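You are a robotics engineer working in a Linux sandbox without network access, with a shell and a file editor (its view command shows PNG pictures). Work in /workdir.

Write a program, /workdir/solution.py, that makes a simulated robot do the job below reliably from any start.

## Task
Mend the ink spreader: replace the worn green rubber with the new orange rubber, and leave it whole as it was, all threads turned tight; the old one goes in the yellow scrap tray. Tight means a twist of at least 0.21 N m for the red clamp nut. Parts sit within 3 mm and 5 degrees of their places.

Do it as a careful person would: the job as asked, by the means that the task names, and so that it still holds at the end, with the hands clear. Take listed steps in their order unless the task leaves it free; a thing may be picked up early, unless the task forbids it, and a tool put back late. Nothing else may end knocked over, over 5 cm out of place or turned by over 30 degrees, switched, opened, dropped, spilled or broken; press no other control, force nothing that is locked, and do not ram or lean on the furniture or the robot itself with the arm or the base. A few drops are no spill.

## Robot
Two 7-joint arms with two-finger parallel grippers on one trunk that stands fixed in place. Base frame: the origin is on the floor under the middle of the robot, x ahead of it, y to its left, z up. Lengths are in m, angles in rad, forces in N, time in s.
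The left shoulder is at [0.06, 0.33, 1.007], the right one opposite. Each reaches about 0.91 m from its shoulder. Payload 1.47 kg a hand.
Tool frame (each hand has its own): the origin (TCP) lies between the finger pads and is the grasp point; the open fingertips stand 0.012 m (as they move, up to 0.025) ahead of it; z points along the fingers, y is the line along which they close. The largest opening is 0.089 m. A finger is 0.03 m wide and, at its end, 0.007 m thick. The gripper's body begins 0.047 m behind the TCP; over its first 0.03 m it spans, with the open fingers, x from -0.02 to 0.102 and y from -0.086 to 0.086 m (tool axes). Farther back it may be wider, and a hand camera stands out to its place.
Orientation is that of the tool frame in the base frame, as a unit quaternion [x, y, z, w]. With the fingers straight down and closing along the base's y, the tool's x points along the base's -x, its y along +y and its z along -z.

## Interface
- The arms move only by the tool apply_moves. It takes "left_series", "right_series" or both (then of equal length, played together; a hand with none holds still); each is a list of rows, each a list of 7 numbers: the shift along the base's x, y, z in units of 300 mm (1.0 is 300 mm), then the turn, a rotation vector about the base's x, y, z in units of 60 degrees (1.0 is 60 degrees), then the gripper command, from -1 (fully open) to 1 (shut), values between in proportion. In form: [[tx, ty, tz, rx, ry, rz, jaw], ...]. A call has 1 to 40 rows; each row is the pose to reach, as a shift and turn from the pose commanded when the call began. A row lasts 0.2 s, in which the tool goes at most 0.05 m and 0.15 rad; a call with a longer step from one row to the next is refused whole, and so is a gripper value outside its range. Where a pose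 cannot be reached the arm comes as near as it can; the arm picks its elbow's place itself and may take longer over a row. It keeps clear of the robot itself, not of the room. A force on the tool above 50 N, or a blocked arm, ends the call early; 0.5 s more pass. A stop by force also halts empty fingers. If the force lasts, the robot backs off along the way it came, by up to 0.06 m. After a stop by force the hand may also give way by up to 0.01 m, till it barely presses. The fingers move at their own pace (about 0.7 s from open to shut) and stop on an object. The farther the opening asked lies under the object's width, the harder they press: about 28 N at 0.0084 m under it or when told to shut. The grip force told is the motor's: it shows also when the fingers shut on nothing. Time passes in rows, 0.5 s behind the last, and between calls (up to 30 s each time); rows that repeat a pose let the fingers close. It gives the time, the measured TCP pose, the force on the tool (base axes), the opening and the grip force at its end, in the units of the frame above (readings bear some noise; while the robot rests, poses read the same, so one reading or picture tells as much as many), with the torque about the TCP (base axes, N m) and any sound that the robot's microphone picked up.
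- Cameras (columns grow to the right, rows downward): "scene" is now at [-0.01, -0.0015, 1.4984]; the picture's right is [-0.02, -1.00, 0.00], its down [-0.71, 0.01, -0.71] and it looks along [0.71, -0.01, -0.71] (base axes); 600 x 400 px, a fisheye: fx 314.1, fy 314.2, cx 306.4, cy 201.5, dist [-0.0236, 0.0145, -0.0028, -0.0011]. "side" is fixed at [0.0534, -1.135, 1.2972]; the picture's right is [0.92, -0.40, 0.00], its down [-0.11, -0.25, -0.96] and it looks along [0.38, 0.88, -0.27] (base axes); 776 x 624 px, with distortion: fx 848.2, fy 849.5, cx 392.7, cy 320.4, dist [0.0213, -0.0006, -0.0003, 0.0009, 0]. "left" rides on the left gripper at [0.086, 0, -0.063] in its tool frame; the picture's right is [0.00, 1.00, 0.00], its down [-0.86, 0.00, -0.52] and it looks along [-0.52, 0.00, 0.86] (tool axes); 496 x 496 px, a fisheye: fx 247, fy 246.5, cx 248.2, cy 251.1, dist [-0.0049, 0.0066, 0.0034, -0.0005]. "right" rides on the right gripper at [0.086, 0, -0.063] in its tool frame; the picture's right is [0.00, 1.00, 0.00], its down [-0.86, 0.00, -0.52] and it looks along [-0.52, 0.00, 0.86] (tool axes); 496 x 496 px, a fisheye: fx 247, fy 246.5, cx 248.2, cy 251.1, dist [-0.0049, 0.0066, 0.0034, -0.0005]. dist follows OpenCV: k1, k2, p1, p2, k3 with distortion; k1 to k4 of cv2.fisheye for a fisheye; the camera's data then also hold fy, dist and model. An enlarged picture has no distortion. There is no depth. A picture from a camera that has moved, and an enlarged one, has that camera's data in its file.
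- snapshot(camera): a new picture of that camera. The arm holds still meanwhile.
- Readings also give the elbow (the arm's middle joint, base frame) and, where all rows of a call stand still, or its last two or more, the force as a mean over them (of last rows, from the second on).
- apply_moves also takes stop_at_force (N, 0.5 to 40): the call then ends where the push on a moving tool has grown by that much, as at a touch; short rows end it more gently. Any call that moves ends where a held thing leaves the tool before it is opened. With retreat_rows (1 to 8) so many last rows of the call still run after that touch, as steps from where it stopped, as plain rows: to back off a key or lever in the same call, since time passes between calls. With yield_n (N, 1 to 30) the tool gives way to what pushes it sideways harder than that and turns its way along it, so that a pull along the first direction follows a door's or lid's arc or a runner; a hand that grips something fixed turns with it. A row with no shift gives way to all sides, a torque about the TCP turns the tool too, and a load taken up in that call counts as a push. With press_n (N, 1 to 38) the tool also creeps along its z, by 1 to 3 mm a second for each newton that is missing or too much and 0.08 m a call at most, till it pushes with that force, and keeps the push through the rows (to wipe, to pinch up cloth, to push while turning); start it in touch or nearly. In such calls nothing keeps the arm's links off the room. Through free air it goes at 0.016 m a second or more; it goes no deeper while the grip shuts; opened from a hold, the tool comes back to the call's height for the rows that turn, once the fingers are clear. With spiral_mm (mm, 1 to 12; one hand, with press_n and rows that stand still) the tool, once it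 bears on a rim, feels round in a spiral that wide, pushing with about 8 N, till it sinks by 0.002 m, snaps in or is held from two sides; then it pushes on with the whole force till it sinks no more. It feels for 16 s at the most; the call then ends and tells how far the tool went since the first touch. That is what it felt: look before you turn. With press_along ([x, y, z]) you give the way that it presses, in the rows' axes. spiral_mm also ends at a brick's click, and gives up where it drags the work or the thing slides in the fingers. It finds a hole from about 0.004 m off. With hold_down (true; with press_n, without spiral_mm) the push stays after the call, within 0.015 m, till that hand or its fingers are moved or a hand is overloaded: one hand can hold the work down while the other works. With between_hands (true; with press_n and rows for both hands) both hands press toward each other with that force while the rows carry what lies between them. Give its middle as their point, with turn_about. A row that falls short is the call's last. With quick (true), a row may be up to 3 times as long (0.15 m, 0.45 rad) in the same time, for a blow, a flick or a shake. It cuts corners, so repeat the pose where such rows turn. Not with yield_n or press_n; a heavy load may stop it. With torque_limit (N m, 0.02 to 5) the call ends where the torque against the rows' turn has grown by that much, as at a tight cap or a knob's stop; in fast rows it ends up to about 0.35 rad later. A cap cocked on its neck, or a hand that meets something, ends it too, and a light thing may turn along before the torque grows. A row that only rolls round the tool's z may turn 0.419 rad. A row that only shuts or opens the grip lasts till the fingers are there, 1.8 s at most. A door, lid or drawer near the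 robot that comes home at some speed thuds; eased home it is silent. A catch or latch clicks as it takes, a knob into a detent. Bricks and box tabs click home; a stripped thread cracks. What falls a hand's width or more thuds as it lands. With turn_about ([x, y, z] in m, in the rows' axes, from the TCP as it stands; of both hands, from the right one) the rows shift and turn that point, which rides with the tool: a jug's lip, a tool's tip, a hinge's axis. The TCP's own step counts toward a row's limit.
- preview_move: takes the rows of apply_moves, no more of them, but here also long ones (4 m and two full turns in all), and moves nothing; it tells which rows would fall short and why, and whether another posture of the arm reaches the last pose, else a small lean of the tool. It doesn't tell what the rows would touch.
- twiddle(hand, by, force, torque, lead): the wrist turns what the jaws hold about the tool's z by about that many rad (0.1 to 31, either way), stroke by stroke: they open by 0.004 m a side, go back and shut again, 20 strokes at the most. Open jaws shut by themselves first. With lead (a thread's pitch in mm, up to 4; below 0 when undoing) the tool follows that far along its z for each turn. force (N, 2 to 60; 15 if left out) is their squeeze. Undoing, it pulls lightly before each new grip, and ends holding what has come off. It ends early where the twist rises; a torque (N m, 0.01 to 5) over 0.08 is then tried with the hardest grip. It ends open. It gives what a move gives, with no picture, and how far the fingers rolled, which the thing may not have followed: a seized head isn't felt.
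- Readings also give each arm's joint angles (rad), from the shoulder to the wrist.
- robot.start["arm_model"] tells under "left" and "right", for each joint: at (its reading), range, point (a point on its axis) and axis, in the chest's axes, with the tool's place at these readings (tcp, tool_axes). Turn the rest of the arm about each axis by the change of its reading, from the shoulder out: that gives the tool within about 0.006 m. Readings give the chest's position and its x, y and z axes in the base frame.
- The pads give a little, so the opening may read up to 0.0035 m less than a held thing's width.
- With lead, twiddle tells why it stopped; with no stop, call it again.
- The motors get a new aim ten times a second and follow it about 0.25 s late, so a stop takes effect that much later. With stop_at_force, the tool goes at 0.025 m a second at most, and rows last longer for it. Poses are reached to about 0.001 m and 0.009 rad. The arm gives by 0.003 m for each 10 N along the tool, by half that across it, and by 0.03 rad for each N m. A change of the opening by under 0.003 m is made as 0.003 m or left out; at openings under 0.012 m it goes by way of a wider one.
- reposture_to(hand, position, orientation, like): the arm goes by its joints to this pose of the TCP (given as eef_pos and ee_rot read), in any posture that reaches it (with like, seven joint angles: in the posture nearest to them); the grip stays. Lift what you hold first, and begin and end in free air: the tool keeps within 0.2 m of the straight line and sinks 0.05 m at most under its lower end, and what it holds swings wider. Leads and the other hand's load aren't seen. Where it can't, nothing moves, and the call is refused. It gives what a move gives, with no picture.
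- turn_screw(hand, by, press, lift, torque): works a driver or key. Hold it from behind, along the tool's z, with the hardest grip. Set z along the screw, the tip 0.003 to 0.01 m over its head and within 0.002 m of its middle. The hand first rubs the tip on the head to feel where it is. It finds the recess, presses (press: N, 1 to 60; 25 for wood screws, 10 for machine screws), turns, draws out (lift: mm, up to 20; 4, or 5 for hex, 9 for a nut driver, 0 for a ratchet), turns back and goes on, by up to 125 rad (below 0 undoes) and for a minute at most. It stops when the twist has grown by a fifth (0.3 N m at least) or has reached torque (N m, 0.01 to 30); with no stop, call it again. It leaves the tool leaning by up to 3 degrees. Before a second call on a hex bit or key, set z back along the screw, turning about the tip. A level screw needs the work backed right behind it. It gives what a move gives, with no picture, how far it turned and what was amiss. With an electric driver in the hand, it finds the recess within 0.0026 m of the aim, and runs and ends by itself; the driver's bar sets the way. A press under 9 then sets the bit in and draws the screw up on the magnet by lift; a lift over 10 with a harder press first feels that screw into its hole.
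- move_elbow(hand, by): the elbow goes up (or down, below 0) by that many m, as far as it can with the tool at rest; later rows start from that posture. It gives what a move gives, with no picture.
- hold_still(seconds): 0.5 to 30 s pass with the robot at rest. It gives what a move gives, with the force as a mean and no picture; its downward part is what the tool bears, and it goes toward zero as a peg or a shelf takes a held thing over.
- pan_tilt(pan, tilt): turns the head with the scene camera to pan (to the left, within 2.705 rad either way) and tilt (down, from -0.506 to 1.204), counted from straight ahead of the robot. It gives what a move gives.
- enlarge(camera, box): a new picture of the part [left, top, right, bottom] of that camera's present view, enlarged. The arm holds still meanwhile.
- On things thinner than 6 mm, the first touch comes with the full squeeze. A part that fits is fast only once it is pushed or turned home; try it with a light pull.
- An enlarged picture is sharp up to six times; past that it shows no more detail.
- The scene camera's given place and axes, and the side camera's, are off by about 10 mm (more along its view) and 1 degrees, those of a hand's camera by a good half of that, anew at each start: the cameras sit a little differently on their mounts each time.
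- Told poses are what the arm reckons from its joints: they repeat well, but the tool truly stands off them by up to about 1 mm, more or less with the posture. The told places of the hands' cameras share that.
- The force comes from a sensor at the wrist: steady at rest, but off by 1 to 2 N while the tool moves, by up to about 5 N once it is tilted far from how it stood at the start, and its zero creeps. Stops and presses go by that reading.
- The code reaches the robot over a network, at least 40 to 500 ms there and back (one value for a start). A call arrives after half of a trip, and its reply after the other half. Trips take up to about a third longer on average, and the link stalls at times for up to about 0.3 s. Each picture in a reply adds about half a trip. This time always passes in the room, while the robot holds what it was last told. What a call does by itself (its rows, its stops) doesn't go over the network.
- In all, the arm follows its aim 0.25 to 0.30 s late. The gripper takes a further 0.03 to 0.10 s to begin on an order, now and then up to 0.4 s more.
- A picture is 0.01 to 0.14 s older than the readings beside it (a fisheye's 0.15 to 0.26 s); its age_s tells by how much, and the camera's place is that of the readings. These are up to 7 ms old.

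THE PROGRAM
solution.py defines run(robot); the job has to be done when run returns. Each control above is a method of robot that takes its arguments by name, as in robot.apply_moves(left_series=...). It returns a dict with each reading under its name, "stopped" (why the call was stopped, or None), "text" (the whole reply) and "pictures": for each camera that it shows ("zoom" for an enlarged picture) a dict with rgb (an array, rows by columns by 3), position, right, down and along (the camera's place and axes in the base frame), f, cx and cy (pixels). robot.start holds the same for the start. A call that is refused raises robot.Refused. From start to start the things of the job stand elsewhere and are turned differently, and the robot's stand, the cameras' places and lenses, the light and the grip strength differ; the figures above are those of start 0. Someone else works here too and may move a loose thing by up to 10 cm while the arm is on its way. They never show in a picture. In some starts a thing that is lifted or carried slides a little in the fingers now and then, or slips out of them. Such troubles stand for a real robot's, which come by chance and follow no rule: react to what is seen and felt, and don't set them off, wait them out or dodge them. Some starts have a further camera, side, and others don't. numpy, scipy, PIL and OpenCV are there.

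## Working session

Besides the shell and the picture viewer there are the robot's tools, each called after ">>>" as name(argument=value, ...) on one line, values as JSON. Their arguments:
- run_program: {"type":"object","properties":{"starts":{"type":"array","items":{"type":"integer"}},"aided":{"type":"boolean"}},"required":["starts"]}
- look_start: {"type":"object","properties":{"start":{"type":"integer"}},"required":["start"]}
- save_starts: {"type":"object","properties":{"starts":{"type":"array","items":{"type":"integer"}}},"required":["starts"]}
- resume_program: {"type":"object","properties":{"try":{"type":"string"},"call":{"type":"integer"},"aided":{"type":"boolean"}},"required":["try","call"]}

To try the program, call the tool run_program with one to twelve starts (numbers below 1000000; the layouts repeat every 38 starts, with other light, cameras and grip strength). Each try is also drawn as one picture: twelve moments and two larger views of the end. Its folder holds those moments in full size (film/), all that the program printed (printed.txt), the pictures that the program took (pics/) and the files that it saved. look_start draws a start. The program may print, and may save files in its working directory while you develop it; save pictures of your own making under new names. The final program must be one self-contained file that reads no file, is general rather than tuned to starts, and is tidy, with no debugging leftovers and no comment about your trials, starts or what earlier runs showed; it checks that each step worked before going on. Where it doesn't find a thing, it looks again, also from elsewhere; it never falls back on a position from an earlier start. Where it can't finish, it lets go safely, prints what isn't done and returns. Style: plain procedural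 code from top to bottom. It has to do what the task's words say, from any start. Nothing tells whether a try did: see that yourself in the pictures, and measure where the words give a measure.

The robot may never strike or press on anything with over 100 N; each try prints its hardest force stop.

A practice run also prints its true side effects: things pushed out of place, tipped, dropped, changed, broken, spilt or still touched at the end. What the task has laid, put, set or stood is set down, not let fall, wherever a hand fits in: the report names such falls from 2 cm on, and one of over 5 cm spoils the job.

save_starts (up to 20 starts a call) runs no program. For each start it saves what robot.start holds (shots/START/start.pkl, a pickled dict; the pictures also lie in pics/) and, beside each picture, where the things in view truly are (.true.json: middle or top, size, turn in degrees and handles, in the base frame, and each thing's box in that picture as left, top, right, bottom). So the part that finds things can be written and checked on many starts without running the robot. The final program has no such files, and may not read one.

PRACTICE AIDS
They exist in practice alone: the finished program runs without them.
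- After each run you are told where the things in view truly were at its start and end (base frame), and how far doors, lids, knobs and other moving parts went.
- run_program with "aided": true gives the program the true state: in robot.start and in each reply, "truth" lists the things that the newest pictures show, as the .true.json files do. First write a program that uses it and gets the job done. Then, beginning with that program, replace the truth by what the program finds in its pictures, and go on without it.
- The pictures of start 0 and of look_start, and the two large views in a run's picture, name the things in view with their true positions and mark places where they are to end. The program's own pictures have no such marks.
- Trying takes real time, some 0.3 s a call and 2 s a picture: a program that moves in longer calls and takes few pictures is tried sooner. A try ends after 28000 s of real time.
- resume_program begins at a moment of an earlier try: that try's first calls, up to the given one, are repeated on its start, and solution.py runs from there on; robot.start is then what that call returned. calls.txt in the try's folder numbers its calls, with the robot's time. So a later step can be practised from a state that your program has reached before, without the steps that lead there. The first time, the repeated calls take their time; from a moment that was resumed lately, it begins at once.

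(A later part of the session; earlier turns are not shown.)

```bash
cd /workdir; cat src/b_prep.py
```

```text
# ---------------------------------------------------------------- taking hold and letting go

def need_in_reach(hand, point, width, what):
    """A thing too far off to be gripped is drawn nearer by the leaning fingers, and must then be found anew."""
    beyond = gap(point, hand['shoulder']) - reach_limit(tool_height(hand, point[2], width) + 0.03)
    if beyond > 0.002:
        outward = [*point[:2], np.arctan2(*(point - hand['shoulder'])[1::-1])]
        travel(hand, at_height(point, BENCH + 0.095), outward[2] + hand['side'] * np.pi, 0.014)
        move(hand, pitch=0.55, pause=2)
        if move(hand, spot(outward, 0, 0.7 * width + 0.018, BENCH + 0.08), step=0.01, guard=5):
            lift_to(hand, point[2] + 0.031, step=0.005, guard=4)
            move(hand, spot(outward, 0, width / 2 - beyond - 0.012, hand['pos'][2]), step=0.005, guard=8)
        raise Failed('%s lay out of reach' % what)


def take_hold(hand, point, yaw, width, what):
    """Come down round a thing of that width and shut the fingers, their tips ending at a point."""
    need_in_reach(hand, point, width, what)
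    low = tool_height(hand, point[2], width)
    travel(hand, at_height(point, low + 0.03), yaw, width + 0.014)
    hand['unloaded'] = rest(hand)[0]
    for _ in range(2):
        if hand['pos'][2] > low + 0.002:
            lift_to(hand, low, step=0.005, guard=4)
    if hand['pos'][2] > low + 0.002:
        raise Failed('something is in the way of the fingers at %s' % what)
    set_jaws(hand, 0.0)
    if not holds(hand, width):
        raise Failed('%s was not gripped' % what)


def take_as_load(hand, name, width, **more):
    """The load's "rest" is the tool's position, yaw and pitch for laying it down after a trouble."""
    taken = (hand['pos'], hand['yaw'], 0.0)
    hand['load'] = dict(more, name=name, width=width, taken=taken, rest=taken)


def pull(hand):
    """How hard what the hand holds pulls it down."""
    return hand['unloaded'] - rest(hand)[0]


def lower_to_touch(hand, expected):
    """Lower the load until it rests on something. Returns how far above the expected TCP height."""
    for _ in range(4):
        start = hand['pos'][2]
        lift_to(hand, tool_height(hand, BENCH - 0.002, hand['load']['width']), step=0.003, guard=3.5)
        if abs(hand['pos'][2] - expected) < 0.002 or hand['pos'][2] > start - 0.002:
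            break
    note('touch', hand['pos'][2] - expected)
    return hand['pos'][2] - expected


def release(hand):
    """Open the fingers a little and rise."""
    hand['load'] = None
    set_jaws(hand, min(float(reading(hand, 'width')) + 0.016, FULL_OPEN))
    move(hand, in_reach(hand, at_height(hand['pos'], max(hand['pos'][2], BENCH + 0.09))))


def let_go(hand, job):
    """After a trouble: lay down what the hand still carries, note where it is left, and rise."""
    take_present_pose(hand)
    load = hand['load']
    try:
        if load and holds(hand, load['width']):
            pos, yaw, pitch = load['rest']
            if gap(hand['pos'], pos) > 0.002:
                lift_to(hand, max(hand['pos'][2], tool_height(hand, CARRY + 0.003, load['width'])), step=0.004)
                move(hand, at_height(pos, hand['pos'][2]), yaw, pitch, step=0.03, pause=2)
            lower_to_touch(hand, pos[2])
    except Failed:
        take_present_pose(hand)
    if load:
        job[load['name']][:2] += (hand['pos'] - load['taken'][0])[:2]
    if hand['pos'][2] < BENCH + 0.088 or load:
        release(hand)


# ---------------------------------------------------------------- getting ready

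def survey(hand, find, what):
    """Look over the hand's side of the bench from one place after another until find sees its thing."""
    side = hand['side']
    for x, y, z, yaw in ((0.54, 0.18, 0.25, 0.15), (0.60, 0.10, 0.22, 0.5), (0.46, 0.28, 0.30, 0.15),
                         (0.62, 0.26, 0.22, 1.2), (0.52, 0.02, 0.28, 0.6), (0.56, 0.20, 0.25, 3.1)):
        travel(hand, np.array([x, y * side, BENCH + z]), yaw * side, FULL_OPEN)
        found = find(look(hand))
        if found is not None:
            return found
    raise Failed('%s is not to be seen' % what)


def see_spreader(view):
    return find_whole_spreader(view, [0.58, 0.0], 0.32)


def see_tray(view):
    pose, score = find_patch(view, 'yellow', (0.28, 0.13), TRAY_RIM - 0.005, [0.58, -0.28], 0.36)
    note('tray', pose, score)
    return pose if score > 0.42 else None


def see_stock(view):
    lie, score = find_strip(view, NEW, STOCK_TOP, [0.58, 0.28, 0.0], 0.22, np.radians(np.arange(-90, 90, 2.5)))
    note('stock', lie, score)
    return lie if score > 0.4 else None


def see_holder(view, strip, centre, half):
    """The holder's pose, from its handle and the strip that lies uppermost on it; None if not seen."""
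    yaws = np.radians(np.arange(-90, 90, 2.0))
    rough, score = find_strip(view, strip, strip['seat'] + strip['thick'], centre, half, yaws, handle=True)
    lie, shares = fit_strip(view, strip, rough)
    note('holder', rough[:3], score, lie[:3], shares)
    if score < 0.55:
        return None
    return lie[:3] if np.nansum(shares[:4]) > 2.1 else rough[:3]


def locate_holder(hand, job):
    """Send the other hand aside, hover over the holder and measure its pose afresh.

    While something lies across it and hides it, the pose last measured stands.
    """
    stand_by(hand['other'])
    for _ in range(4):
        guess = job['holder']
        travel(hand, spot(guess, hand['side'] * 0.04, 0, BENCH + 0.125), facing(hand, guess), 0.065)
        seen = see_holder(look(hand), job['top'], guess, 0.13)
        if seen is None:
            try:
                job['holder'] = survey(hand, lambda view: see_holder(view, job['top'], guess, 0.2), 'the holder')
            except Failed:
                break
        else:
            job['holder'] = seen
            if gap(seen, guess) < 0.015 and abs(seen[2] - guess[2]) < 0.15:
                break
    return job['holder']


def find_spreader(hand, job):
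    stand_by(hand['other'])
    job['holder'] = survey(hand, see_spreader, 'the spreader')


def calibrate(hand, job):
    """Work out how the hand's camera sits from views of the two nuts, and its colour cast from the handle."""
    stand_by(hand['other'])
    side, spreader, sightings = hand['side'], job['holder'], []
    for yaw, z in ((3.0, 0.15), (1.0, 0.15), (1.3, 0.085), (3.0, 0.085), (4.7, 0.085), (4.9, 0.15)):
        travel(hand, spot(spreader, 0.05 * side, -0.005, BENCH + z), yaw * side, FULL_OPEN)
        view = look(hand)
        for nut in find_nuts(view, NUT_TOP, spreader, 0.12):
            for end in (-1, 1):
                if gap(nut, spot(spreader, end * STUD)) < 0.035:
                    sightings.append((view['told'], end, project(view, nut)))

    def misfit(guess):
        errors = [guess[:7] / ([0.02] * 3 + [0.035] * 3 + [0.01])]
        for told, end, pixel in sightings:
            view, nut = mounted(told, guess[:7]), spot(guess[7:], end * STUD, 0, NUT_TOP)
            errors.append((project(view, nut) - pixel) / view['f'] * np.linalg.norm(nut - view['place']) * 1000)
        return np.concatenate(errors)

    fit = least_squares(misfit, np.r_[np.zeros(7), spreader], x_scale=0.001, loss='soft_l1', f_scale=0.3)
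    note('calib', len(sightings), fit.x * 1000, np.abs(fit.fun[7:]).max(initial=0), np.std(fit.fun[7:]))
    if len(sightings) < 7 or np.percentile(abs(fit.fun[7:]), 85) > 0.7:
        find_spreader(hand, job)
        raise Failed('the views of the %s camera do not agree' % hand['name'])
    hand['mount'], job['holder'] = fit.x[:7], fit.x[7:]
    wood = np.median([handle_colours(mounted(told, hand['mount']), job['holder']) for told, _, _ in sightings], (0, 1, 2))
    hand['gains'] = np.clip(WOOD * wood[1] / wood, 0.8, 1.25)
    note('gains', hand['gains'])


def feel_height(hand, job):
    """Touch the clamp bar with the shut fingers, to know this arm's height error."""
    holder = locate_holder(hand, job)
    travel(hand, spot(holder, hand['side'] * 0.032, 0, BAR_TOP + 0.045), facing(hand, holder), 0.0)
    expected = tool_height(hand, BAR_TOP, 0.0)
    touched = not lift_to(hand, expected - 0.006, step=0.003, guard=2.5)
    rise = reading(hand, 'eef_pos')[2] - expected
    note('rise', rise)
    if not touched or abs(rise) > 0.004:
        raise Failed('the clamp bar is not felt at its height')
    hand['rise'] += rise
    lift_to(hand, BENCH + 0.095)


def nearer_hand(hands, pose):
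    return min(hands, key=lambda hand: gap(spot(pose, hand['side'] * 0.06), hand['shoulder']))


def overreach(hands, pose):
    """How far beyond the hands' easy reach the work lies with the holder at a pose."""
    return max(gap(spot(pose, hand['side'] * GRIP, PARK_BACK), hand['shoulder']) for hand in hands) - 0.684


def slide_spreader(hand, job, goal):
    """Take the assembled spreader by its end and slide it over the bench to a pose."""
    holder = locate_holder(hand, job)
    grip = (hand['side'] * 0.099, (OLD['front'] + OLD['back']) / 2)
    take_hold(hand, spot(holder, *grip, BENCH + 0.004), facing(hand, holder), OLD['back'] - OLD['front'], 'the spreader')
    if move(hand, spot(goal, *grip, hand['pos'][2]), facing(hand, goal), step=0.005, guard=12):
        job['holder'] = goal
    release(hand)
    if gap(locate_holder(hand, job), goal) > 0.01:
        raise Failed('the spreader did not slide to its place')


def draw_near(hand, job):
    """Slide the spreader towards the robot if one of the hands could not work at it where it lies."""
    hands, goal = (hand, hand['other']), locate_holder(hand, job).copy()
    job.setdefault('home', goal.copy())
    if overreach(hands, goal) > 0 or abs(goal[2]) > 0.75:
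        goal[2] = 0.0
        while overreach(hands, goal) > -0.004 and goal[0] > 0.45:
            goal[0] -= 0.002
        slide_spreader(hand, job, goal)
```

```bash
cd /workdir; cat src/c_strips.py
```

```text
# ---------------------------------------------------------------- bar and rubbers

def see_strip(view, strip, guess, half):
    """A strip's lie, looked for first where it should be and then all round; None if not seen."""
    near = guess[2] + np.radians(np.arange(-8, 9, 2))
    anyhow = np.radians(np.arange(-90, 90 if strip is BAR else 270, 2.5))
    searches = [(guess[3], 0.025, near), (guess[3], half, anyhow)]
    searches += [(BENCH + height + strip['thick'], half, anyhow) for height in (0.0, 0.015, 0.03)]
    best, best_share = None, 0.76
    for z, span, yaws in searches:
        rough, score = find_strip(view, strip, z, guess, span, yaws)
        if score < (0.69 if strip is BAR else 0.55):    # the bench has steel edges of its own
            continue
        lie, shares = fit_any_way(view, strip, rough)
        note('see', strip['name'], score, lie, shares)
        if np.nansum(shares[:4]) > 2.1 and np.nansum(shares[4:]) > 0.5 and np.nanmean(shares[:4]) > best_share:
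            best, best_share = lie, np.nanmean(shares[:4])
        if best_share > 0.88:
            break
    return best


def see_on_edge(view, strip, holder):
    """The lie of a strip that has landed on its edge beside the studs; None if there is none."""
    shape = on_edge(strip)
    yaws = holder[2] + np.radians(np.arange(-10, 11, 2))
    rough, score = find_strip(view, shape, strip['seat'] + shape['thick'], holder, 0.04, yaws)
    lie, shares = fit_strip(view, shape, rough)
    note('on edge', score, lie, shares)
    return lie if score > 0.6 and shares[:2].min() > 0.6 else None


def draw_aside(hand, job, point):
    """Press the shut fingertips on a point of a strip and draw it away from the studs. One on edge falls over."""
    backward = spot([0, 0, job['holder'][2]], 0, 1)
    away = backward * np.sign((point - spot(job['holder'])) @ backward)
    travel(hand, point + UP * 0.045, facing(hand, job['holder']), 0.0)
    if not lift_to(hand, tool_height(hand, point[2] - 0.005, 0.0), step=0.003, guard=2.5):
        play(hand, [row(away * 0.002 * k, np.zeros(3), 0.0) for k in range(1, 13)], press_n=4)
        take_present_pose(hand)
    release(hand)


def locate_strip(hand, job, strip):
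    """Hover over a strip and measure its lie."""
    name = strip['name']
    for _ in range(5):
        guess = job[name]
        travel(hand, spot(guess, hand['side'] * 0.04, 0, guess[3] + 0.105), facing(hand, guess), 0.065)
        view = look(hand)
        lie = see_strip(view, strip, guess, 0.15)
        if lie is not None:
            job[name] = lie
            if gap(lie, guess) < 0.015 and abs(wrap(lie[2] - guess[2])) < 0.15:
                return lie.copy()
            continue
        upright = see_on_edge(view, strip, job['holder'])
        if upright is None:
            job[name] = survey(hand, lambda view: see_strip(view, strip, guess, 0.3), name)
        else:
            draw_aside(hand, job, on_strip(upright))
    raise Failed('%s cannot be measured' % name)


def tool_frame(hand):
    return reading(hand, 'eef_pos'), Rotation.from_quat(reading(hand, 'ee_rot'))


def remember_grip(hand, lie):
    """Keep where the holes of the held strip are in the tool's frame."""
    place, turn = tool_frame(hand)
    hand['load']['holes'] = turn.inv().apply(on_strip(lie, np.array([-STUD, STUD])) - place)


def held_lie(hand):
    place, turn = tool_frame(hand)
    right, left = place + turn.apply(hand['load']['holes'])
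    return np.r_[pose_between(right, left), (right[2] + left[2]) / 2, (left[2] - right[2]) / (2 * STUD), 0.0]


def tool_pose_for(hand, pose, underside):
    """The tool's position, yaw and pitch that put the held strip level at a pose and a height."""
    right, left = hand['load']['holes']
    pitch = np.arctan((left - right)[2] / (left - right)[0])
    line = orientation(0.0, pitch).apply(left - right)
    yaw = facing(hand, pose)
    yaw += wrap(pose[2] + np.pi / 2 - np.arctan2(line[1], line[0]) - yaw)
    middle = spot(pose, 0, 0, underside + hand['load']['strip']['thick'])
    return middle - orientation(yaw, pitch).apply((right + left) / 2), yaw, pitch


def grip_shift(hand):
    """How the held strip is seen to lie against what is remembered; None if it is not seen to sit square.

    The shift is: to the left, to the back, the yaw, the height at the grip, and the two slopes.
    """
    strip, lie = hand['load']['strip'], held_lie(hand)
    squash = (strip['back'] - strip['front'] - reading(hand, 'width')) / 2
    squeezed = dict(strip, front=strip['front'] + squash, back=strip['back'] - squash)
    seen, shares = fit_strip(look(hand), squeezed, lie, 0.01)
    shift = seen - lie
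    shift[:2] = Rotation.from_euler('z', -lie[2]).apply([*shift[:2], 0])[1::-1]
    shift[3] += shift[4] * hand['load']['left']
    note('grip', shift * 1000, shares)
    return shift if shares[:2].min() > 0.3 and np.nansum(shares[2:]) > 0.7 else None


def check_grip(hand):
    """Look at the held strip and take in how it has slid. Lengthwise and in height only clear slides count."""
    shift, load = grip_shift(hand), hand['load']
    if shift is None:
        raise Failed('%s does not sit square in the fingers' % load['name'])
    shift -= load['bias']
    shift *= abs(shift) > [0.002, 0.0, 0.0, 0.002, 0.012, 0.0]
    shift[3] -= shift[4] * load['left']
    lie = held_lie(hand)
    remember_grip(hand, np.r_[spot(lie, *shift[:2])[:2], lie[2:] + shift[2:]])


def grip_strip(hand, job, strip):
    """Find a strip and grip it at the first place where the fingers get round it. Returns its lie."""
    name, width = strip['name'], strip['back'] - strip['front']
    middle = strip['front'] + width / 2
    for left in hand['side'] * np.array([GRIP, *SPARE_GRIPS]):
        lie = locate_strip(hand, job, strip)
        lower_edge = abs(np.sin(lie[5])) * (width / 2 - 0.008)
        tips = on_strip(lie, left, middle) + UP * (0.0012 - strip['thick'] - lower_edge)
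        need_in_reach(hand, tips, width, name)
        try:
            take_hold(hand, tips, facing(hand, lie), width, name)
        except Failed:
            note('blocked', name, left)
            release(hand)
            continue
        take_as_load(hand, name, width, strip=strip, left=left)
        remember_grip(hand, lie)
        return lie
    draw_aside(hand, job, on_strip(locate_strip(hand, job, strip), 0, middle))
    raise Failed('the fingers did not get round %s' % name)


def take_strip(hand, job, strip, rest_pose, floor):
    """Grip a strip and lift it to carrying height. After a trouble it is laid at rest_pose, on that floor."""
    lie = grip_strip(hand, job, strip)
    load, start = hand['load'], hand['pos'][2]
    first_shift, most = grip_shift(hand), np.array([0.0013, 0.0, 0.0, 0.001, 0.006, 0.0])
    load['bias'] = 0.0 if first_shift is None else np.clip(first_shift, -most, most)
    corners = on_strip(lie, np.array([-HALF_LENGTH, HALF_LENGTH]), np.array([[strip['front']], [strip['back']]]))
    for height in (0.007, max(CARRY - corners[..., 2].min() + strip['thick'], 0.01)):
        lift_to(hand, start + height, step=0.004)
        if pull(hand) > 3.2:
            raise Failed('%s sticks' % strip['name'])
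    load['rest'] = tool_pose_for(hand, rest_pose, floor)
    if abs(lie[5]) > ASKEW:
        raise Failed('%s lay askew' % strip['name'])
    check_grip(hand)
    carry_strip(hand, lie)


def carry_strip(hand, pose):
    """Carry the held strip level to above a pose."""
    pos, yaw, pitch = tool_pose_for(hand, pose, CARRY)
    if not move(hand, pos, yaw, pitch, step=0.03, pause=2):
        raise Failed('the %s hand cannot get to its place' % hand['name'])


def move_strip(hand, job, strip, pose, floor):
    """Take a strip off the holder, carry it to a pose and set it down on the surface at that height."""
    take_strip(hand, job, strip, pose, floor)
    carry_strip(hand, pose)
    check_grip(hand)
    carry_strip(hand, pose)
    above = lower_to_touch(hand, tool_pose_for(hand, pose, floor)[0][2])
    job[strip['name']] = held_lie(hand)
    release(hand)
    if abs(above) > 0.004:
        raise Failed('%s came to rest on something else' % strip['name'])


def see_stud(hand, view, guess):
    """A stud's tip, from an enlarged picture of where it should be."""
    corner = np.round(project(view, at_height(guess, STUD_TOP - 0.002))) - 45
    corner = np.clip(corner, 0, np.array(view['rgb'].shape[1::-1]) - 90)
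    tip, score = stud_tip(look(hand, [int(v) for v in (*corner, *(corner + 90))]), guess, 0.005)
    note('stud', (tip - at_height(guess, STUD_TOP)) * 1000, score)
    if score < 0.33:
        raise Failed('a stud is not to be seen')
    return tip


def locate_studs(hand, holder):
    """With a strip in the hand, go alongside the holder and measure both studs. Returns its pose."""
    side, strip = hand['side'], hand['load']['strip']
    aside = 0.05 if gap(spot(holder, 0, 0.05), hand['shoulder']) < reach_limit(CARRY + 0.03) else -0.05
    tips = {}
    for end, along in ((side, GRIP), (-side, GRIP - 0.05)):
        beside = spot(holder, side * along - hand['load']['left'], aside - (strip['front'] + strip['back']) / 2)
        carry_strip(hand, [*beside[:2], holder[2]])
        tips[end] = see_stud(hand, look(hand), spot(holder, end * STUD))
    note('studs apart', gap(tips[1], tips[-1]))
    if abs(gap(tips[1], tips[-1]) - 2 * STUD) > 0.0015:
        raise Failed('the studs cannot be measured')
    return pose_between(tips[-1], tips[1])


def slips_over_studs(hand):
    """From just above the studs, lower the held strip a little way: whether both holes take them."""
    free_force, free_torque = rest(hand)
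    for depth, most in ((0.004, 4.5), (0.002, 3.0), (0.002, 1.8)):
        lift_to(hand, hand['pos'][2] - depth, step=0.002)
        force, torque = rest(hand)
        note('push', force - free_force, np.linalg.norm(torque - free_torque))
        if force - free_force > most or np.linalg.norm(torque - free_torque) > 0.25:
            return False
    return True


def work_down(hand):
    """Press the gripped strip lightly down the studs and let go, swaying it so that it cannot hang on them."""
    sway = [spot([0, 0, hand['yaw']], 0.002 * np.sin(phase), 0.0012 * np.sin(phase / 3))
            for phase in np.arange(1, 37) * np.pi / 3]
    play(hand, [row(shift, np.zeros(3), 0.0) for shift in sway], press_n=3)
    take_present_pose(hand)
    release(hand)


def lay_on_studs(hand, job):
    """Put the held strip over the studs and down on what lies uppermost on the holder."""
    name = hand['load']['name']
    for left, back in AIMS:
        job['holder'] = locate_studs(hand, job['holder'])
        aim = [*spot(job['holder'], left, back)[:2], job['holder'][2]]
        carry_strip(hand, aim)
        check_grip(hand)
        settle(hand, *tool_pose_for(hand, aim, STUD_TOP + 0.002))
        if slips_over_studs(hand):
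            job[name], hand['load'] = held_lie(hand), None
            work_down(hand)
            return
        lift_to(hand, tool_pose_for(hand, aim, CARRY)[0][2], step=0.004)
    raise Failed('%s does not go over the studs' % name)


def is_seated(hand, job, strip):
    """Whether a strip lies flat in its place on the holder. One that hangs on the studs is worked down."""
    holder, z = job['holder'], strip['seat'] + strip['thick']
    for last in (False, False, True):
        travel(hand, spot(holder, hand['side'] * 0.04, 0, z + 0.105), facing(hand, holder), 0.065)
        view = look(hand)
        rough, score = find_strip(view, strip, z, holder, 0.02, holder[2] + np.radians(np.arange(-4, 5, 2)))
        lie, shares = fit_any_way(view, strip, rough)
        note('laid', (lie - level(holder, z)) * 1000, score, shares)
        if score < 0.55 or gap(lie, holder) > 0.008 or abs(lie[2] - holder[2]) > 0.04:
            return False
        if (shares[[0, 2, 3]].min() > 0.4 and gap(lie, holder) < 0.005 and abs(lie[3] - z) < 0.0025
                and abs(lie[4:]).max() < 0.02):
            return True
        if not last:
            grip = spot(holder, hand['side'] * GRIP, (strip['front'] + strip['back']) / 2, strip['seat'] + 0.004)
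            take_hold(hand, grip, facing(hand, holder), strip['back'] - strip['front'], strip['name'])
            move(hand, pitch=-0.03)
            work_down(hand)
    return False


def on_handle(job):
    """The pose and the floor's height for the clamp bar while it waits on the handle."""
    return np.r_[spot(job['holder'], 0, PARK_BACK)[:2], job['holder'][2]], HANDLE_TOP


def take_bar_off(hand, job):
    """Lift the clamp bar off the studs and lay it on the handle."""
    job.setdefault(BAR['name'], level(locate_holder(hand, job), BAR_TOP))
    job['top'] = OLD
    move_strip(hand, job, BAR, *on_handle(job))


def locate_tray(hand, job):
    """Hover over the scrap tray and measure its pose."""
    for _ in range(5):
        guess = job['tray'] if 'tray' in job else survey(hand, see_tray, 'the scrap tray')
        travel(hand, spot(guess, hand['side'] * 0.04, 0, BENCH + 0.19), facing(hand, guess), 0.065)
        tray = see_tray(look(hand))
        job['tray'] = survey(hand, see_tray, 'the scrap tray') if tray is None else tray
        if tray is not None and gap(tray, guess) < 0.03:
            return tray
    raise Failed('the scrap tray cannot be measured')


def lies_in_tray(hand, job):
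    """Look whether the worn rubber lies on the tray's floor, all of it inside the rim."""
    lie, tray = locate_strip(hand, job, OLD), locate_tray(hand, job)
    corners = spot(lie, np.array([-HALF_LENGTH, HALF_LENGTH]), np.array([[OLD['front']], [OLD['back']]]))
    within = Rotation.from_euler('z', -tray[2]).apply(corners.reshape(4, 3) - at_height(tray, 0))
    note('in tray', abs(within).max(0), lie)
    return (abs(within) < [0.065, 0.14, 1]).all() and lie[3] < TRAY_RIM - 0.005


def scrap_old_rubber(hand, job):
    """Lift the worn rubber off the studs and lay it in the tray."""
    job.setdefault(OLD['name'], level(job['holder'], RUBBER_TOP))
    tray = locate_tray(hand, job)
    if gap(job[OLD['name']], tray) > 0.1 or not lies_in_tray(hand, job):
        yaw = tray[2] + np.pi * round((job[OLD['name']][2] - tray[2]) / np.pi)
        move_strip(hand, job, OLD, [*spot([*tray[:2], yaw], 0, 0.009)[:2], yaw], TRAY_FLOOR)
        if not lies_in_tray(hand, job):
            raise Failed('the worn rubber does not lie in the tray')
    job['top'] = PLATE


def put_strip_on(hand, job, strip):
    """Fetch the new rubber or the bar and lay it over the studs."""
    name = strip['name']
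    if name not in job:
        stand_by(hand['other'])
        job[name] = survey(hand, see_stock, name)
        job['stock'] = (job[name][:3].copy(), STOCK_TOP - RUBBER_THICK)
    if gap(job[name], job['holder']) > 0.04:
        locate_holder(hand, job)
    if gap(job[name], job['holder']) > 0.01 or not is_seated(hand, job, strip):
        take_strip(hand, job, strip, *(job['stock'] if strip is NEW else on_handle(job)))
        lay_on_studs(hand, job)
        if not is_seated(hand, job, strip):
            raise Failed('%s does not lie in its place' % name)
    job['top'] = strip
```

```bash
cd /workdir; cat src/d_nuts.py src/e_main.py
```

```text
# ---------------------------------------------------------------- nuts

def roll(hand, angle, advance=0.0, pace=0.41):
    """Turn the tool about its own axis, rising by advance for each rad. Returns how far it turned."""
    count = max(1, int(np.ceil(abs(angle) / pace)))
    rows = [row(UP * advance * angle * k / count, UP * angle * k / count, hand['width']) for k in range(1, count + 1)]
    start, wrist = hand['yaw'], reading(hand, 'joint angles')[6]
    if play(hand, rows):
        hand['yaw'] += hand['side'] * (reading(hand, 'joint angles')[6] - wrist)
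        take_present_pose(hand)
    else:
        hand['pos'] = hand['pos'] + UP * advance * angle
        hand['yaw'] += angle
        hand['rot'] = orientation(hand['yaw'])
    return hand['yaw'] - start


def grip_again(hand, yaw):
    """Let go of the nut, turn the wrist to a yaw and grip again. Returns the torque read while open."""
    set_jaws(hand, NUT_WIDTH + 0.011)
    roll(hand, yaw - hand['yaw'])
    torque = reading(hand, 'torque')[2]
    set_jaws(hand, 0.0)
    if not holds(hand, NUT_WIDTH):
        raise Failed('%s is not between the fingers' % hand['nut'])
    return torque


def long_stroke(hand, sense):
    """Turn the free-running nut through the wrist's whole range: up with sense 1, down with -1."""
    grip_again(hand, hand['yaw'] - hand['side'] * reading(hand, 'joint angles')[6] - sense * STROKE / 2)
    return roll(hand, sense * STROKE, LEAD) * LEAD


def nut_place(hand, job):
    """Where the middle of the upper face of the hand's nut should be."""
    if hand['undone'] is None:
        return job[hand['nut']]
    return spot(job['holder'], hand['side'] * STUD, 0, NUT_TOP + hand['undone'])


def see_nut(view, guess, half, other):
    """The nut nearest to a guess, leaving out the other one; None if not seen."""
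    for z in (guess[2], BENCH + NUT_THICK, NUT_TOP):
        sight = view['place'] + (other - view['place']) * (z - view['place'][2]) / (other[2] - view['place'][2])
        nuts = [nut for nut in find_nuts(view, z, guess, half) if gap(nut, sight) > 0.02]
        if nuts:
            return min(nuts, key=lambda nut: gap(nut, guess))
    return None


def locate_nut(hand, job, yaw):
    """Measure the middle of the upper face of the hand's nut, from straight above and then aslant."""
    guess, other = nut_place(hand, job), nut_place(hand['other'], job)
    for _ in range(5):
        rays = []
        for behind in (0.06, 0.0):
            travel(hand, spot([*guess[:2], yaw], 0, behind, max(guess[2] + 0.06, BENCH + 0.075)), yaw, NUT_WIDTH + 0.014)
            view = look(hand)
            nut = see_nut(view, guess, 0.13, other)
            if nut is None or gap(nut, guess) > (0.008 if behind else 0.03):
                break
            rays.append((view['place'], (nut - view['place']) / np.linalg.norm(nut - view['place'])))
        else:
            sideways = [np.eye(3) - np.outer(ray, ray) for _, ray in rays]
            nut = np.linalg.solve(sum(sideways), sum(s @ place for s, (place, _) in zip(sideways, rays)))
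            note('nut', (nut - guess) * 1000)
            return nut
        if hand['undone'] is not None:
            raise Failed('%s is not seen on its stud' % hand['nut'])
        guess = survey(hand, lambda view: see_nut(view, guess, 0.25, other), hand['nut']) if nut is None else nut
    raise Failed('%s cannot be measured' % hand['nut'])


def grip_nut(hand, nut, yaw):
    take_hold(hand, nut + UP * (NUT_GRIP - NUT_THICK), yaw, NUT_WIDTH, hand['nut'])


def nut_height(hand, underside):
    """The TCP height that puts the held nut's underside at a height."""
    return tool_height(hand, underside + NUT_GRIP, NUT_WIDTH)


def comes_free(hand):
    """Pull lightly at the gripped nut: whether it lifts. If it does not, the hand goes back."""
    z = hand['pos'][2]
    lift_to(hand, z + 0.004, step=0.002)
    force = pull(hand)
    note('pull', force)
    if force > 1.3:
        lift_to(hand, z, step=0.002)
    return force <= 1.3


def lift_nut(hand, job):
    """Lift the gripped nut to carrying height. Its place of rest is on the bench beside the handle."""
    take_as_load(hand, hand['nut'], NUT_WIDTH)
    park = spot(job['holder'], hand['side'] * PARK_LEFT, PARK_BACK, nut_height(hand, BENCH))
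    hand['load']['rest'] = (park, facing(hand, job['holder']), 0.0)
    lift_to(hand, max(nut_height(hand, CARRY), hand['pos'][2]), step=0.005)


def pick_up_nut(hand, job):
    """Find the hand's loose nut and lift it. If it proves to be on the thread, it stays there."""
    yaw = facing(hand, job['holder'])
    nut = locate_nut(hand, job, yaw)
    if abs(nut[2] - BENCH - NUT_THICK) < 0.003:
        nut[2] = BENCH + NUT_THICK
    job[hand['nut']] = nut
    need_in_reach(hand, nut + UP * (NUT_GRIP - NUT_THICK), NUT_WIDTH, hand['nut'])
    for turn in (0.0, 1.57, 0.79, 2.36):
        try:
            grip_nut(hand, nut, yaw + hand['side'] * turn)
            break
        except Failed:
            release(hand)
    else:
        raise Failed('%s cannot be gripped' % hand['nut'])
    if gap(nut, spot(job['holder'], hand['side'] * STUD)) < 0.005 and not comes_free(hand):
        hand['undone'] = nut[2] - NUT_TOP
    else:
        lift_nut(hand, job)


def hold_nut(hand, job, arrive, grip):
    """Grip the hand's nut on its stud, coming in at one yaw and shutting at another (from the holder's)."""
    nut = locate_nut(hand, job, job['holder'][2] + hand['side'] * arrive)
    grip_nut(hand, at_height(nut, NUT_TOP + hand['undone']), job['holder'][2] + hand['side'] * grip)


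def loosen_nuts(left, job):
    """Give each nut its first turn while the other hand keeps the spreader from turning along."""
    right = left['other']
    locate_holder(right, job)
    hold_nut(right, job, OUTER, OUTER)
    hold_nut(left, job, INNER, INNER)
    for hand in (left, right):
        hand['undone'] += roll(hand, OUTER - INNER, LEAD, pace=0.15) * LEAD
        note('loosened', reading(hand, 'torque'))
    release(right)
    stand_by(right)
    release(left)


def take_nut_off(hand, job):
    """Undo the hand's nut until it lifts off, and set it down beside the handle."""
    locate_holder(hand, job)
    if hand['undone'] is None:
        pick_up_nut(hand, job)
    else:
        hold_nut(hand, job, np.pi / 2, np.pi / 2)
    while hand['undone'] is not None:
        if hand['undone'] > THREAD + 0.005:
            raise Failed('%s does not come off' % hand['nut'])
        hand['undone'] += long_stroke(hand, 1)
        if hand['undone'] > THREAD and comes_free(hand):
            job[hand['nut']], hand['undone'] = nut_place(hand, job), None
            lift_nut(hand, job)
    park, yaw, _ = hand['load']['rest']
    roll(hand, yaw - hand['yaw'])
    travel(hand, at_height(park, hand['pos'][2]), yaw)
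    above = lower_to_touch(hand, park[2])
    job[hand['nut']] = at_height(park, BENCH + NUT_THICK)
    release(hand)
    if above > 0.006:
        raise Failed('%s came to rest on something else' % hand['nut'])


def set_nut_on(hand, job):
    """Bring the held nut to its stud and lower it over the tip, onto the start of the thread."""
    side, holder = hand['side'], job['holder']
    yaw = facing(hand, holder)
    for outward, back in AIMS:
        travel(hand, spot(holder, side * (STUD + 0.035), 0, nut_height(hand, CARRY)), yaw)
        view = look(hand)
        tip = see_stud(hand, view, spot(holder, side * STUD))
        tool = reading(hand, 'eef_pos')
        middle, score = nut_face(view, at_height(tool, tool[2] - nut_height(hand, -NUT_THICK)), 0.005)
        note('nut in hand', (middle - tool) * 1000, score)
        if score < 0.4 or gap(middle, tool) > 0.003:
            raise Failed('%s does not sit in the middle of the fingers' % hand['nut'])
        aim = tip - (middle - tool) + spot([0, 0, holder[2]], side * outward, back)
        travel(hand, at_height(aim, hand['pos'][2]), yaw)
        settle(hand, at_height(aim, nut_height(hand, STUD_TOP + 0.002)), yaw)
        seat = nut_height(hand, BAR_TOP + THREAD)
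        for _ in range(2):
            if hand['pos'][2] > seat + 0.0015:
                lift_to(hand, seat - 0.003, step=0.002, guard=3)
        note('nut on', reading(hand, 'eef_pos')[2] - seat, reading(hand, 'wrist_force'))
        if hand['pos'][2] < seat + 0.002:
            job[hand['nut']], hand['load'] = at_height(tip, NUT_TOP + THREAD), None
            return
        if hand['pos'][2] > nut_height(hand, STUD_TOP + 0.0015):
            raise Failed('%s has slid down in the fingers' % hand['nut'])
        lift_to(hand, nut_height(hand, CARRY), step=0.004)
    raise Failed('%s does not go over its stud' % hand['nut'])


def put_nut_on(hand, job):
    """Start the hand's nut on its thread and run it down to about a turn short of its seat."""
    locate_holder(hand, job)
    if hand['undone'] is None:
        pick_up_nut(hand, job)
    if hand['load']:
        set_nut_on(hand, job)
        undone = THREAD + long_stroke(hand, -1) + long_stroke(hand, -1)
        if comes_free(hand):
            lift_to(hand, hand['pos'][2] - 0.004, step=0.002, guard=3)
            raise Failed('the thread has not taken %s' % hand['nut'])
        hand['undone'] = undone
        while hand['undone'] > STROKE * LEAD + 0.0008:
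            hand['undone'] += long_stroke(hand, -1)
    release(hand)


def tighten(hand, job):
    """Turn the gripped nut on until it resists with the twist asked for.

    Near its seat the hand goes in small steps, and the twist is the mean reading of the last three.
    """
    end, start = sorted(job['holder'][2] + hand['side'] * np.array([INNER, OUTER]))
    twists = []
    while hand['undone'] > -0.002:
        unloaded, readings = grip_again(hand, start), [0.0, 0.0]
        while hand['yaw'] > end + 0.05:
            angle = min(max(hand['undone'] / LEAD - 0.6, 0.1), hand['yaw'] - end)
            hand['undone'] += roll(hand, -angle, LEAD, pace=0.15) * LEAD
            readings.append(reading(hand, 'torque')[2] - unloaded)
            twists.append(np.mean(readings[-3:]))
            note('twist', readings[-1], hand['undone'] / LEAD)
            if twists[-1] >= TIGHT or max(twists[:-8], default=0) >= TIGHT_ENOUGH:
                print('%s resists with %.2f N m.' % (hand['nut'].capitalize(), max(twists)))
                return
    raise Failed('%s does not get tight' % hand['nut'])


def tighten_nuts(left, job):
    """Tighten each nut while the other hand holds the spreader by the other, then try the first again."""
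    right = left['other']
    locate_holder(right, job)
    hold_nut(right, job, OUTER, OUTER)
    hold_nut(left, job, INNER, OUTER)
    for hand in (left, right, left):
        tighten(hand, job)
        grip_again(hand, job['holder'][2] + hand['side'] * OUTER)
    release(left)
    stand_by(left)
    release(right)
    for hand in (right, left):
        holder = locate_holder(hand, job)
        hand['undone'] = max(locate_nut(hand, job, facing(hand, holder))[2] - NUT_TOP, 0.0)
        if hand['undone'] > 0.003:
            raise Failed('%s is not down on the bar' % hand['nut'])


# ---------------------------------------------------------------- the job

def slide_back(hand, job):
    holder = locate_holder(hand, job)
    if gap(holder, job['home']) > 0.012 or abs(holder[2] - job['home'][2]) > 0.12:
        slide_spreader(hand, job, job['home'])


def check_whole(hand, job):
    """See that both nuts sit on the bar, with the new rubber showing in front of it."""
    holder = locate_holder(hand, job)
    view = look(hand)
    by_nuts = find_whole_spreader(view, holder, 0.12)
    lip = spot(holder, np.linspace(-0.08, 0.08, 40)[:, None], np.linspace(-0.029, -0.02, 5), RUBBER_TOP)
    note('whole', by_nuts, holder, colour_match(colours(view, lip), 'orange').mean())
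    if by_nuts is None or gap(by_nuts, holder) > 0.004 or colour_match(colours(view, lip), 'orange').mean() < 0.5:
        raise Failed('the spreader does not look whole')


def attempt(step, hand, job, *more):
    """Do a step; after a trouble let go, look again and start it anew. Returns whether it got done."""
    for again in range(10):
        try:
            if again:
                stand_by(hand)
            step(hand, job, *more)
            return True
        except (Failed, hand['robot'].Refused) as trouble:
            print('Trouble: %s.' % trouble)
            let_go(hand, job)
            let_go(hand['other'], job)
    return False


def run(robot):
    left, right = new_hand(robot, 'left'), new_hand(robot, 'right')
    left['other'], right['other'] = right, left
    job = {'top': BAR}
    if not any(attempt(find_spreader, hand, job) for hand in (right, left)):
        print('Nothing is done: the spreader was not found.')
        return
    near = nearer_hand((left, right), job['holder'])
    steps = [('calibrate the first camera', calibrate, near),
             ('bring the spreader within reach', draw_near, near),
             ('feel its height with the first hand', feel_height, near),
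             ('calibrate the second camera', calibrate, near['other']),
             ('feel its height with the second hand', feel_height, near['other']),
             ('loosen the nuts', loosen_nuts, left),
             ('take the left nut off', take_nut_off, left),
             ('take the right nut off', take_nut_off, right),
             ('take the clamp bar off', take_bar_off, right),
             ('put the worn rubber in the scrap tray', scrap_old_rubber, right),
             ('put the new rubber on', put_strip_on, left, NEW),
             ('put the clamp bar on', put_strip_on, left, BAR),
             ('put the left nut on', put_nut_on, left),
             ('put the right nut on', put_nut_on, right),
             ('tighten the nuts', tighten_nuts, left),
             ('slide the spreader back', slide_back, near),
             ('see that the spreader is whole', check_whole, near)]
    for done, (what, step, hand, *more) in enumerate(steps):
        note('STEP', what, _N[0], save_state(done, left, right, job))
        if not attempt(step, hand, job, *more):
            print('Not done: %s.' % '; '.join(later[0] for later in steps[done:]))
            break
    else:
        print('The spreader is mended.')
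    for hand in (left, right):
        attempt(lambda hand, job: stand_by(hand), hand, job)
```

```bash
cd /workdir; cat src/dev_head.py src/fuzz.py src/x6.py lg.sh after.sh sub.py; ls runs | tail -30
```

```text
# ---- development wrapper
import time as _time, pickle as _pickle, builtins as _b, traceback as _tb
_LOG = open('log.txt', 'w'); _VIEWS = []; _N = [0]; _LAST = {}
def note(*a):
    _LOG.write('## ' + ' '.join(np.array2string(x, precision=4, suppress_small=True) if isinstance(x, np.ndarray) else (f'{x:.4f}' if isinstance(x, float) else str(x)) for x in a) + '\n'); _LOG.flush()
def print(*a):
    _b.print(*a); note('PRINT', *a)
_NAMES = {'spreader holder':'holder','new orange rubber':'new','clamp bar':'bar','red clamp nut':'nut','worn green rubber':'old','yellow scrap tray':'tray','rubber stock board':'board'}
class _Proxy:
    def __init__(s, r): s._r = r; s.start = r.start; s.Refused = r.Refused; s.truth = r.start.get('truth'); s.clock = 0
    def __getattr__(s, name):
        def call(**kw):
            import sys
            who = []; f = sys._getframe(1)
            while f and len(who) < 7:
                who.append(f.f_code.co_name); f = f.f_back
            who = '<'.join([w for w in who if w not in ('play','move','run','_run','lift_to','<module>','_run_code','attempt','_run_module_as_main')][:3])
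            r = getattr(s._r, name)(**kw); _N[0] += 1
            hs = [h for h in ('left','right') if h+'_series' in kw or kw.get('hand') == h] or ([_LAST['h']] if name == 'hold_still' and 'h' in _LAST else [])
            line = f"{_N[0]} {name[:5]} {who}"
            s.clock = r.get('clock', s.clock)
            for h in hs:
                if h+'_eef_pos' not in r: continue
                _LAST['h'] = h
                m = Rotation.from_quat(r[h+'_ee_rot']).as_matrix()
                line += f" {h[0]} t={r['clock']} p={r[h+'_eef_pos']} yaw={np.degrees(np.arctan2(-m[1,0],-m[0,0])):.1f} pit={np.degrees(m[2,0]):.1f} F={r[h+'_wrist_force']} T={r[h+'_torque']} w={r[h+'_width']} g={r[h+'_grasp_force']} q={np.round(r[h+'_joint angles'],1).tolist()}"
            ex = [l[:200] for l in r['text'].split('\n') if not l.startswith(('clock','left_','right_','chest','head','left joints','right joints','taken')) and 'has an f' not in l]
            if ex: line += ' !! ' + ' | '.join(ex)
            if r.get('pictures'): line += f' pic{len(_VIEWS)}'
            _LOG.write(line + '\n')
            if r.get('truth') and r.get('pictures'):
                s.truth = r['truth']
                t = [f"{_NAMES[t['name']]} {t['centre']} {t['yaw']:.0f}/{t['tilt']}" for t in r['truth'] if t['name'] in _NAMES]
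                new = [x for x in t if x not in _LAST.setdefault('t', set())]; _LAST['t'] |= set(t)
                if new: _LOG.write('      truth: ' + '; '.join(new) + '\n')
            _LOG.flush()
            if r.get('pictures'): _VIEWS.append({'who': who, 'call': _N[0], 'truth': r.get('truth')})
            return r
        return call
_look = look
def look(hand, box=None):
    v = _look(hand, box)
    _VIEWS[-1].update({k: x for k, x in v.items() if k not in ('rgb', 'told')}, hand=hand['name'])
    return v
def _wrap_run(fn):
    def _run(robot):
        t0 = _time.time()
        try: fn(_Proxy(robot))
        except Exception: note(_tb.format_exc()); raise
        finally:
            _pickle.dump(_VIEWS, open('views.pkl', 'wb')); note('real', _time.time() - t0)
    return _run

def save_state(k, left, right, job):
    strip = lambda h: {a: b for a, b in h.items() if a not in ('robot', 'other')}
    _pickle.dump((k, strip(left), strip(right), job), open('state%02d.pkl' % k, 'wb')); return left['robot'].clock

# ---- practice only: let things fall at random, and try the spare grips
_play = play
_F = {}
def play(hand, rows, **options):
    if 'rng' not in _F:
        _F['rng'] = np.random.default_rng(int(abs(sum(hand['robot'].start['left_eef_pos'])) * 1e4) + FUZZ_SEED); _F['n'] = 0
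    rng = _F['rng']; way = np.linalg.norm(rows[-1][:3]) * 0.3
    if hand['load'] and hand['width'] == 0 and way > 0.01 and not options.get('stop_at_force') and _F['n'] < FUZZ_MAX:
        level = np.linalg.norm(rows[-1][:2]) * 0.3 > 0.01
        if rng.random() < (FUZZ_P if level else FUZZ_P / 3) * FUZZ_W.get(hand['load']['name'], 1):
            _F['n'] += 1; share = rng.uniform(0.1, 1.0)
            end = np.array(rows[-1][:6]) * share; n = max(2, len(rows))
            first = [[*map(float, end * k / n), 1.0] for k in range(1, n + 1)]
            opened = [*map(float, end), 1 - 2 * (hand['load']['width'] + 0.008) / FULL_OPEN]
            note('FUZZ drop', hand['load']['name'], share)
            return _play(hand, first + [opened] * 3 + [[*map(float, end), 1.0]])
    return _play(hand, rows, **options)

def extra(left, right, job):
    for h in (left, right):
        h['reply'] = h['robot'].start; h['load'] = None
    left['yaw'] = np.pi / 2; take_present_pose(left); left['pitch'] = 0.0
    if 'X_STOCK' in globals(): job['stock'] = (np.array(X_STOCK), STOCK_TOP - RUBBER_THICK)
    job[X_NAME] = level([*(left['pos'][:2] - spot([0, 0, job['holder'][2]], GRIP)[:2]), job['holder'][2]], X_Z)
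    release(left)
_put_nut_on = put_nut_on
def put_nut_on(hand, job): raise SystemExit_()
class SystemExit_(Exception): pass
_attempt = attempt
def attempt(*a):
    try: return _attempt(*a)
    except SystemExit_: return False
#!/bin/bash
# lg.sh run from to : compact log
awk -v a=$2 -v b=$3 '/^[0-9]/{n=$1} n>=a && n<=b' runs/$1/log.txt | sed 's/apply //; s/look<look<//; s/ g=[0-9.]*//; s/: the force on the tool changed.*//' | cut -c1-${4:-190}
#!/bin/bash
# after.sh run nthdrop lines : notes after the nth forced drop
awk -v k=$2 '/## FUZZ/{c++} c>=k' runs/$1/log.txt | grep -E '^##|truth:|!! ' | sed -E 's/ (t=[0-9.]+) (p=\[[^]]*\]) (yaw=[-0-9.]+) pit.*(w=[0-9.]+).*!!/ \2 \3 \4 !!/; s/: the force on the tool changed.*//; s/apply //' | cut -c1-170 | head -${3:-40}
def sub(p, pairs):
    s=open(p).read()
    for a,b in pairs:
        assert s.count(a)==1,(p,a,s.count(a))
        s=s.replace(a,b)
    open(p,'w').write(s)
def between(p, a, b, new):
    s=open(p).read(); i=s.index(a); j=s.index(b,i) if b else len(s)
    open(p,'w').write(s[:i]+new+s[j:])
022_start777
022_start778
022_start782
023_start771
024_start761
024_start771
024_start783
024_start785
024_start786
024_start787
024_start788
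024_start790
024_start791
024_start793
024_start795
024_start796
025_start785
026_start800
026_start801
026_start802
026_start803
026_start804
026_start805
026_start806
026_start807
026_start808
026_start809
026_start810
026_start811
027_start801
```

```bash
cd /workdir; (cat src/x6.py; echo "X_NAME, X_Z = NEW['name'], 0.875"; echo "X_STOCK=[0.571,0.190,-0.07]") > /tmp/x.py; ./build.py dev 026_start802 10 /tmp/x.py; ./lg.sh 026_start802 280 290
```

```text
unused: ['_put_nut_on']
1541 solution.py
280 carry_strip<locate_studs<lay_on_studs l t=434.4 p=[0.5153, -0.0282, 0.9201] yaw=80.7 pit=-0.1 F=[-0.3, 0.5, -0.4] T=[-0.01, -0.08, -0.01] w=0.0464 q=[0.4, 0.4, 0.3, 1.6, -0.2, 1.1, -1.0]
281 snaps locate_studs pic54
      truth: new [0.504, -0.094, 0.901] -100/0
282 enlar see_stud pic55
## stud [-0.1  0.5  0. ] 0.7867
283 carry_strip<locate_studs<lay_on_studs l t=436.2 p=[0.5072, -0.0767, 0.9193] yaw=80.7 pit=-0.1 F=[-0.1, 0.9, -1.0] T=[-0.09, -0.05, -0.01] w=0.0464 q=[0.5, 0.5, 0.3, 1.5, -0.2, 1.2, -0.9]
284 snaps locate_studs pic56
      truth: new [0.496, -0.143, 0.9] -100/0
285 enlar see_stud pic57
## stud [-0.3 -0.2  0. ] 0.9531
## studs apart 0.1447
## FUZZ drop the new rubber 0.2085
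286 carry_strip<lay_on_studs<put_strip_on l t=439.5 p=[0.5176, -0.0688, 0.9195] yaw=80.7 pit=0.1 F=[-0.7, 0.3, 0.5] T=[-0.04, -0.14, -0.01] w=0.0 q=[0.5, 0.5, 0.3, 1.5, -0.2, 1.2, -0.9]
## PRINT Trouble: the new rubber slipped from the fingers.
287 set_jaws<release<let_go l t=440.9 p=[0.5176, -0.0688, 0.9195] yaw=80.7 pit=0.1 F=[-0.6, 0.2, 0.6] T=[-0.05, -0.12, -0.02] w=0.016 q=[0.5, 0.5, 0.3, 1.5, -0.2, 1.2, -0.9]
288 release<let_go l t=441.7 p=[0.5171, -0.0681, 0.9396] yaw=80.7 pit=0.1 F=[-0.8, -0.2, 0.5] T=[0.02, -0.15, -0.01] w=0.016 q=[0.5, 0.5, 0.3, 1.5, -0.2, 1.2, -0.9]
289 travel<stand_by l t=442.5 p=[0.5171, -0.068, 0.9451] yaw=80.7 pit=0.1 F=[-0.4, 0.2, 0.4] T=[-0.05, -0.1, -0.01] w=0.016 q=[0.5, 0.5, 0.3, 1.4, -0.2, 1.2, -0.9]
290 travel<stand_by l t=445.8 p=[0.4397, 0.3705, 1.0306] yaw=-180.0 pit=-0.2 F=[-0.2, 0.0, 0.3] T=[-0.01, -0.07, -0.01] w=0.016 q=[-0.1, -0.3, -0.0, 2.2, -0.0, 1.3, -0.1]
```

>>> resume_program(try="026_start802", call=286, aided=true)

```text
start 802: the program ran to its end; ended at 682 s after 177 calls; force stops 1, the hardest at 50 N; side effects: sq scrap was pushed out of place; picture: runs/028_start802/film.png
truly, at the start (base frame, m): spreader holder middle [0.588, -0.109, 0.868], turned -100.0 degrees; new orange rubber middle [0.562, 0.191, 0.87], turned -94.0 degrees; clamp bar middle [0.552, -0.102, 0.871], turned -100.0 degrees; red clamp nut middle [0.564, -0.031, 0.881], turned -100.0 degrees; red clamp nut middle [0.54, -0.173, 0.881], turned -100.0 degrees; worn green rubber middle [0.543, -0.101, 0.862], turned -100.0 degrees; scrap top [0.547, -0.393, 0.854], turned -94.0 degrees; rubber stock board middle [0.562, 0.191, 0.858], turned -94.0 degrees; yellow scrap tray middle [0.547, -0.393, 0.862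], turned -94.0 degrees
truly, at the end (base frame, m): spreader holder middle [0.603, -0.107, 0.868], turned -105.0 degrees; new orange rubber middle [0.56, -0.095, 0.862], turned -105.0 degrees; clamp bar middle [0.568, -0.097, 0.871], turned -105.0 degrees; red clamp nut middle [0.625, -0.029, 0.856], turned 166.0 degrees; red clamp nut middle [0.598, -0.194, 0.856], turned -68.0 degrees; worn green rubber middle [0.523, -0.352, 0.858], turned -94.0 degrees; scrap top [0.525, -0.346, 0.854], turned -93.0 degrees; yellow scrap tray middle [0.525, -0.346, 0.862], turned -93.0 degrees; rubber stock board middle [0.562, 0.191, 0.858], turned -94.0 degrees; small squeegee middle [0.737, 0.52, 0.884], turned -90.0 degrees; first near wing screw middle [0.388, -0.746, 0.875], turned to 0.0 degrees (shut 0.0, open 180.0); first near register stop middle [0.392, -0.746, 0.843], slid to 0.0 (shut -0.04, open 0.04); front panel of the first station middle [0.627, -0.732, 0.85], its own corners [[0.588, -0.575, 0.85], [0.584, -0.875, 0.85], [0.69, -0.899, 0.85], [0.702, -0.581, 0.85]], 100% lying open
truly, parts that move: first near wing screw turns from 0 (shut) to 180 (open) degrees: 0 at the start, 0 to 0 on the way, 0 at the end; first near register stop slides from -40 (shut) to 40 (open) mm: 0 at the start, 0 to 0 on the way, 0 at the end
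Trouble: the right hand cannot get to its place.
Trouble: the new rubber lay out of reach.
Trouble: the fingers did not get round the new rubber.
Not done: put the left nut on; put the right nut on; tighten the nuts; slide the spreader back; see that the spreader is whole.
```

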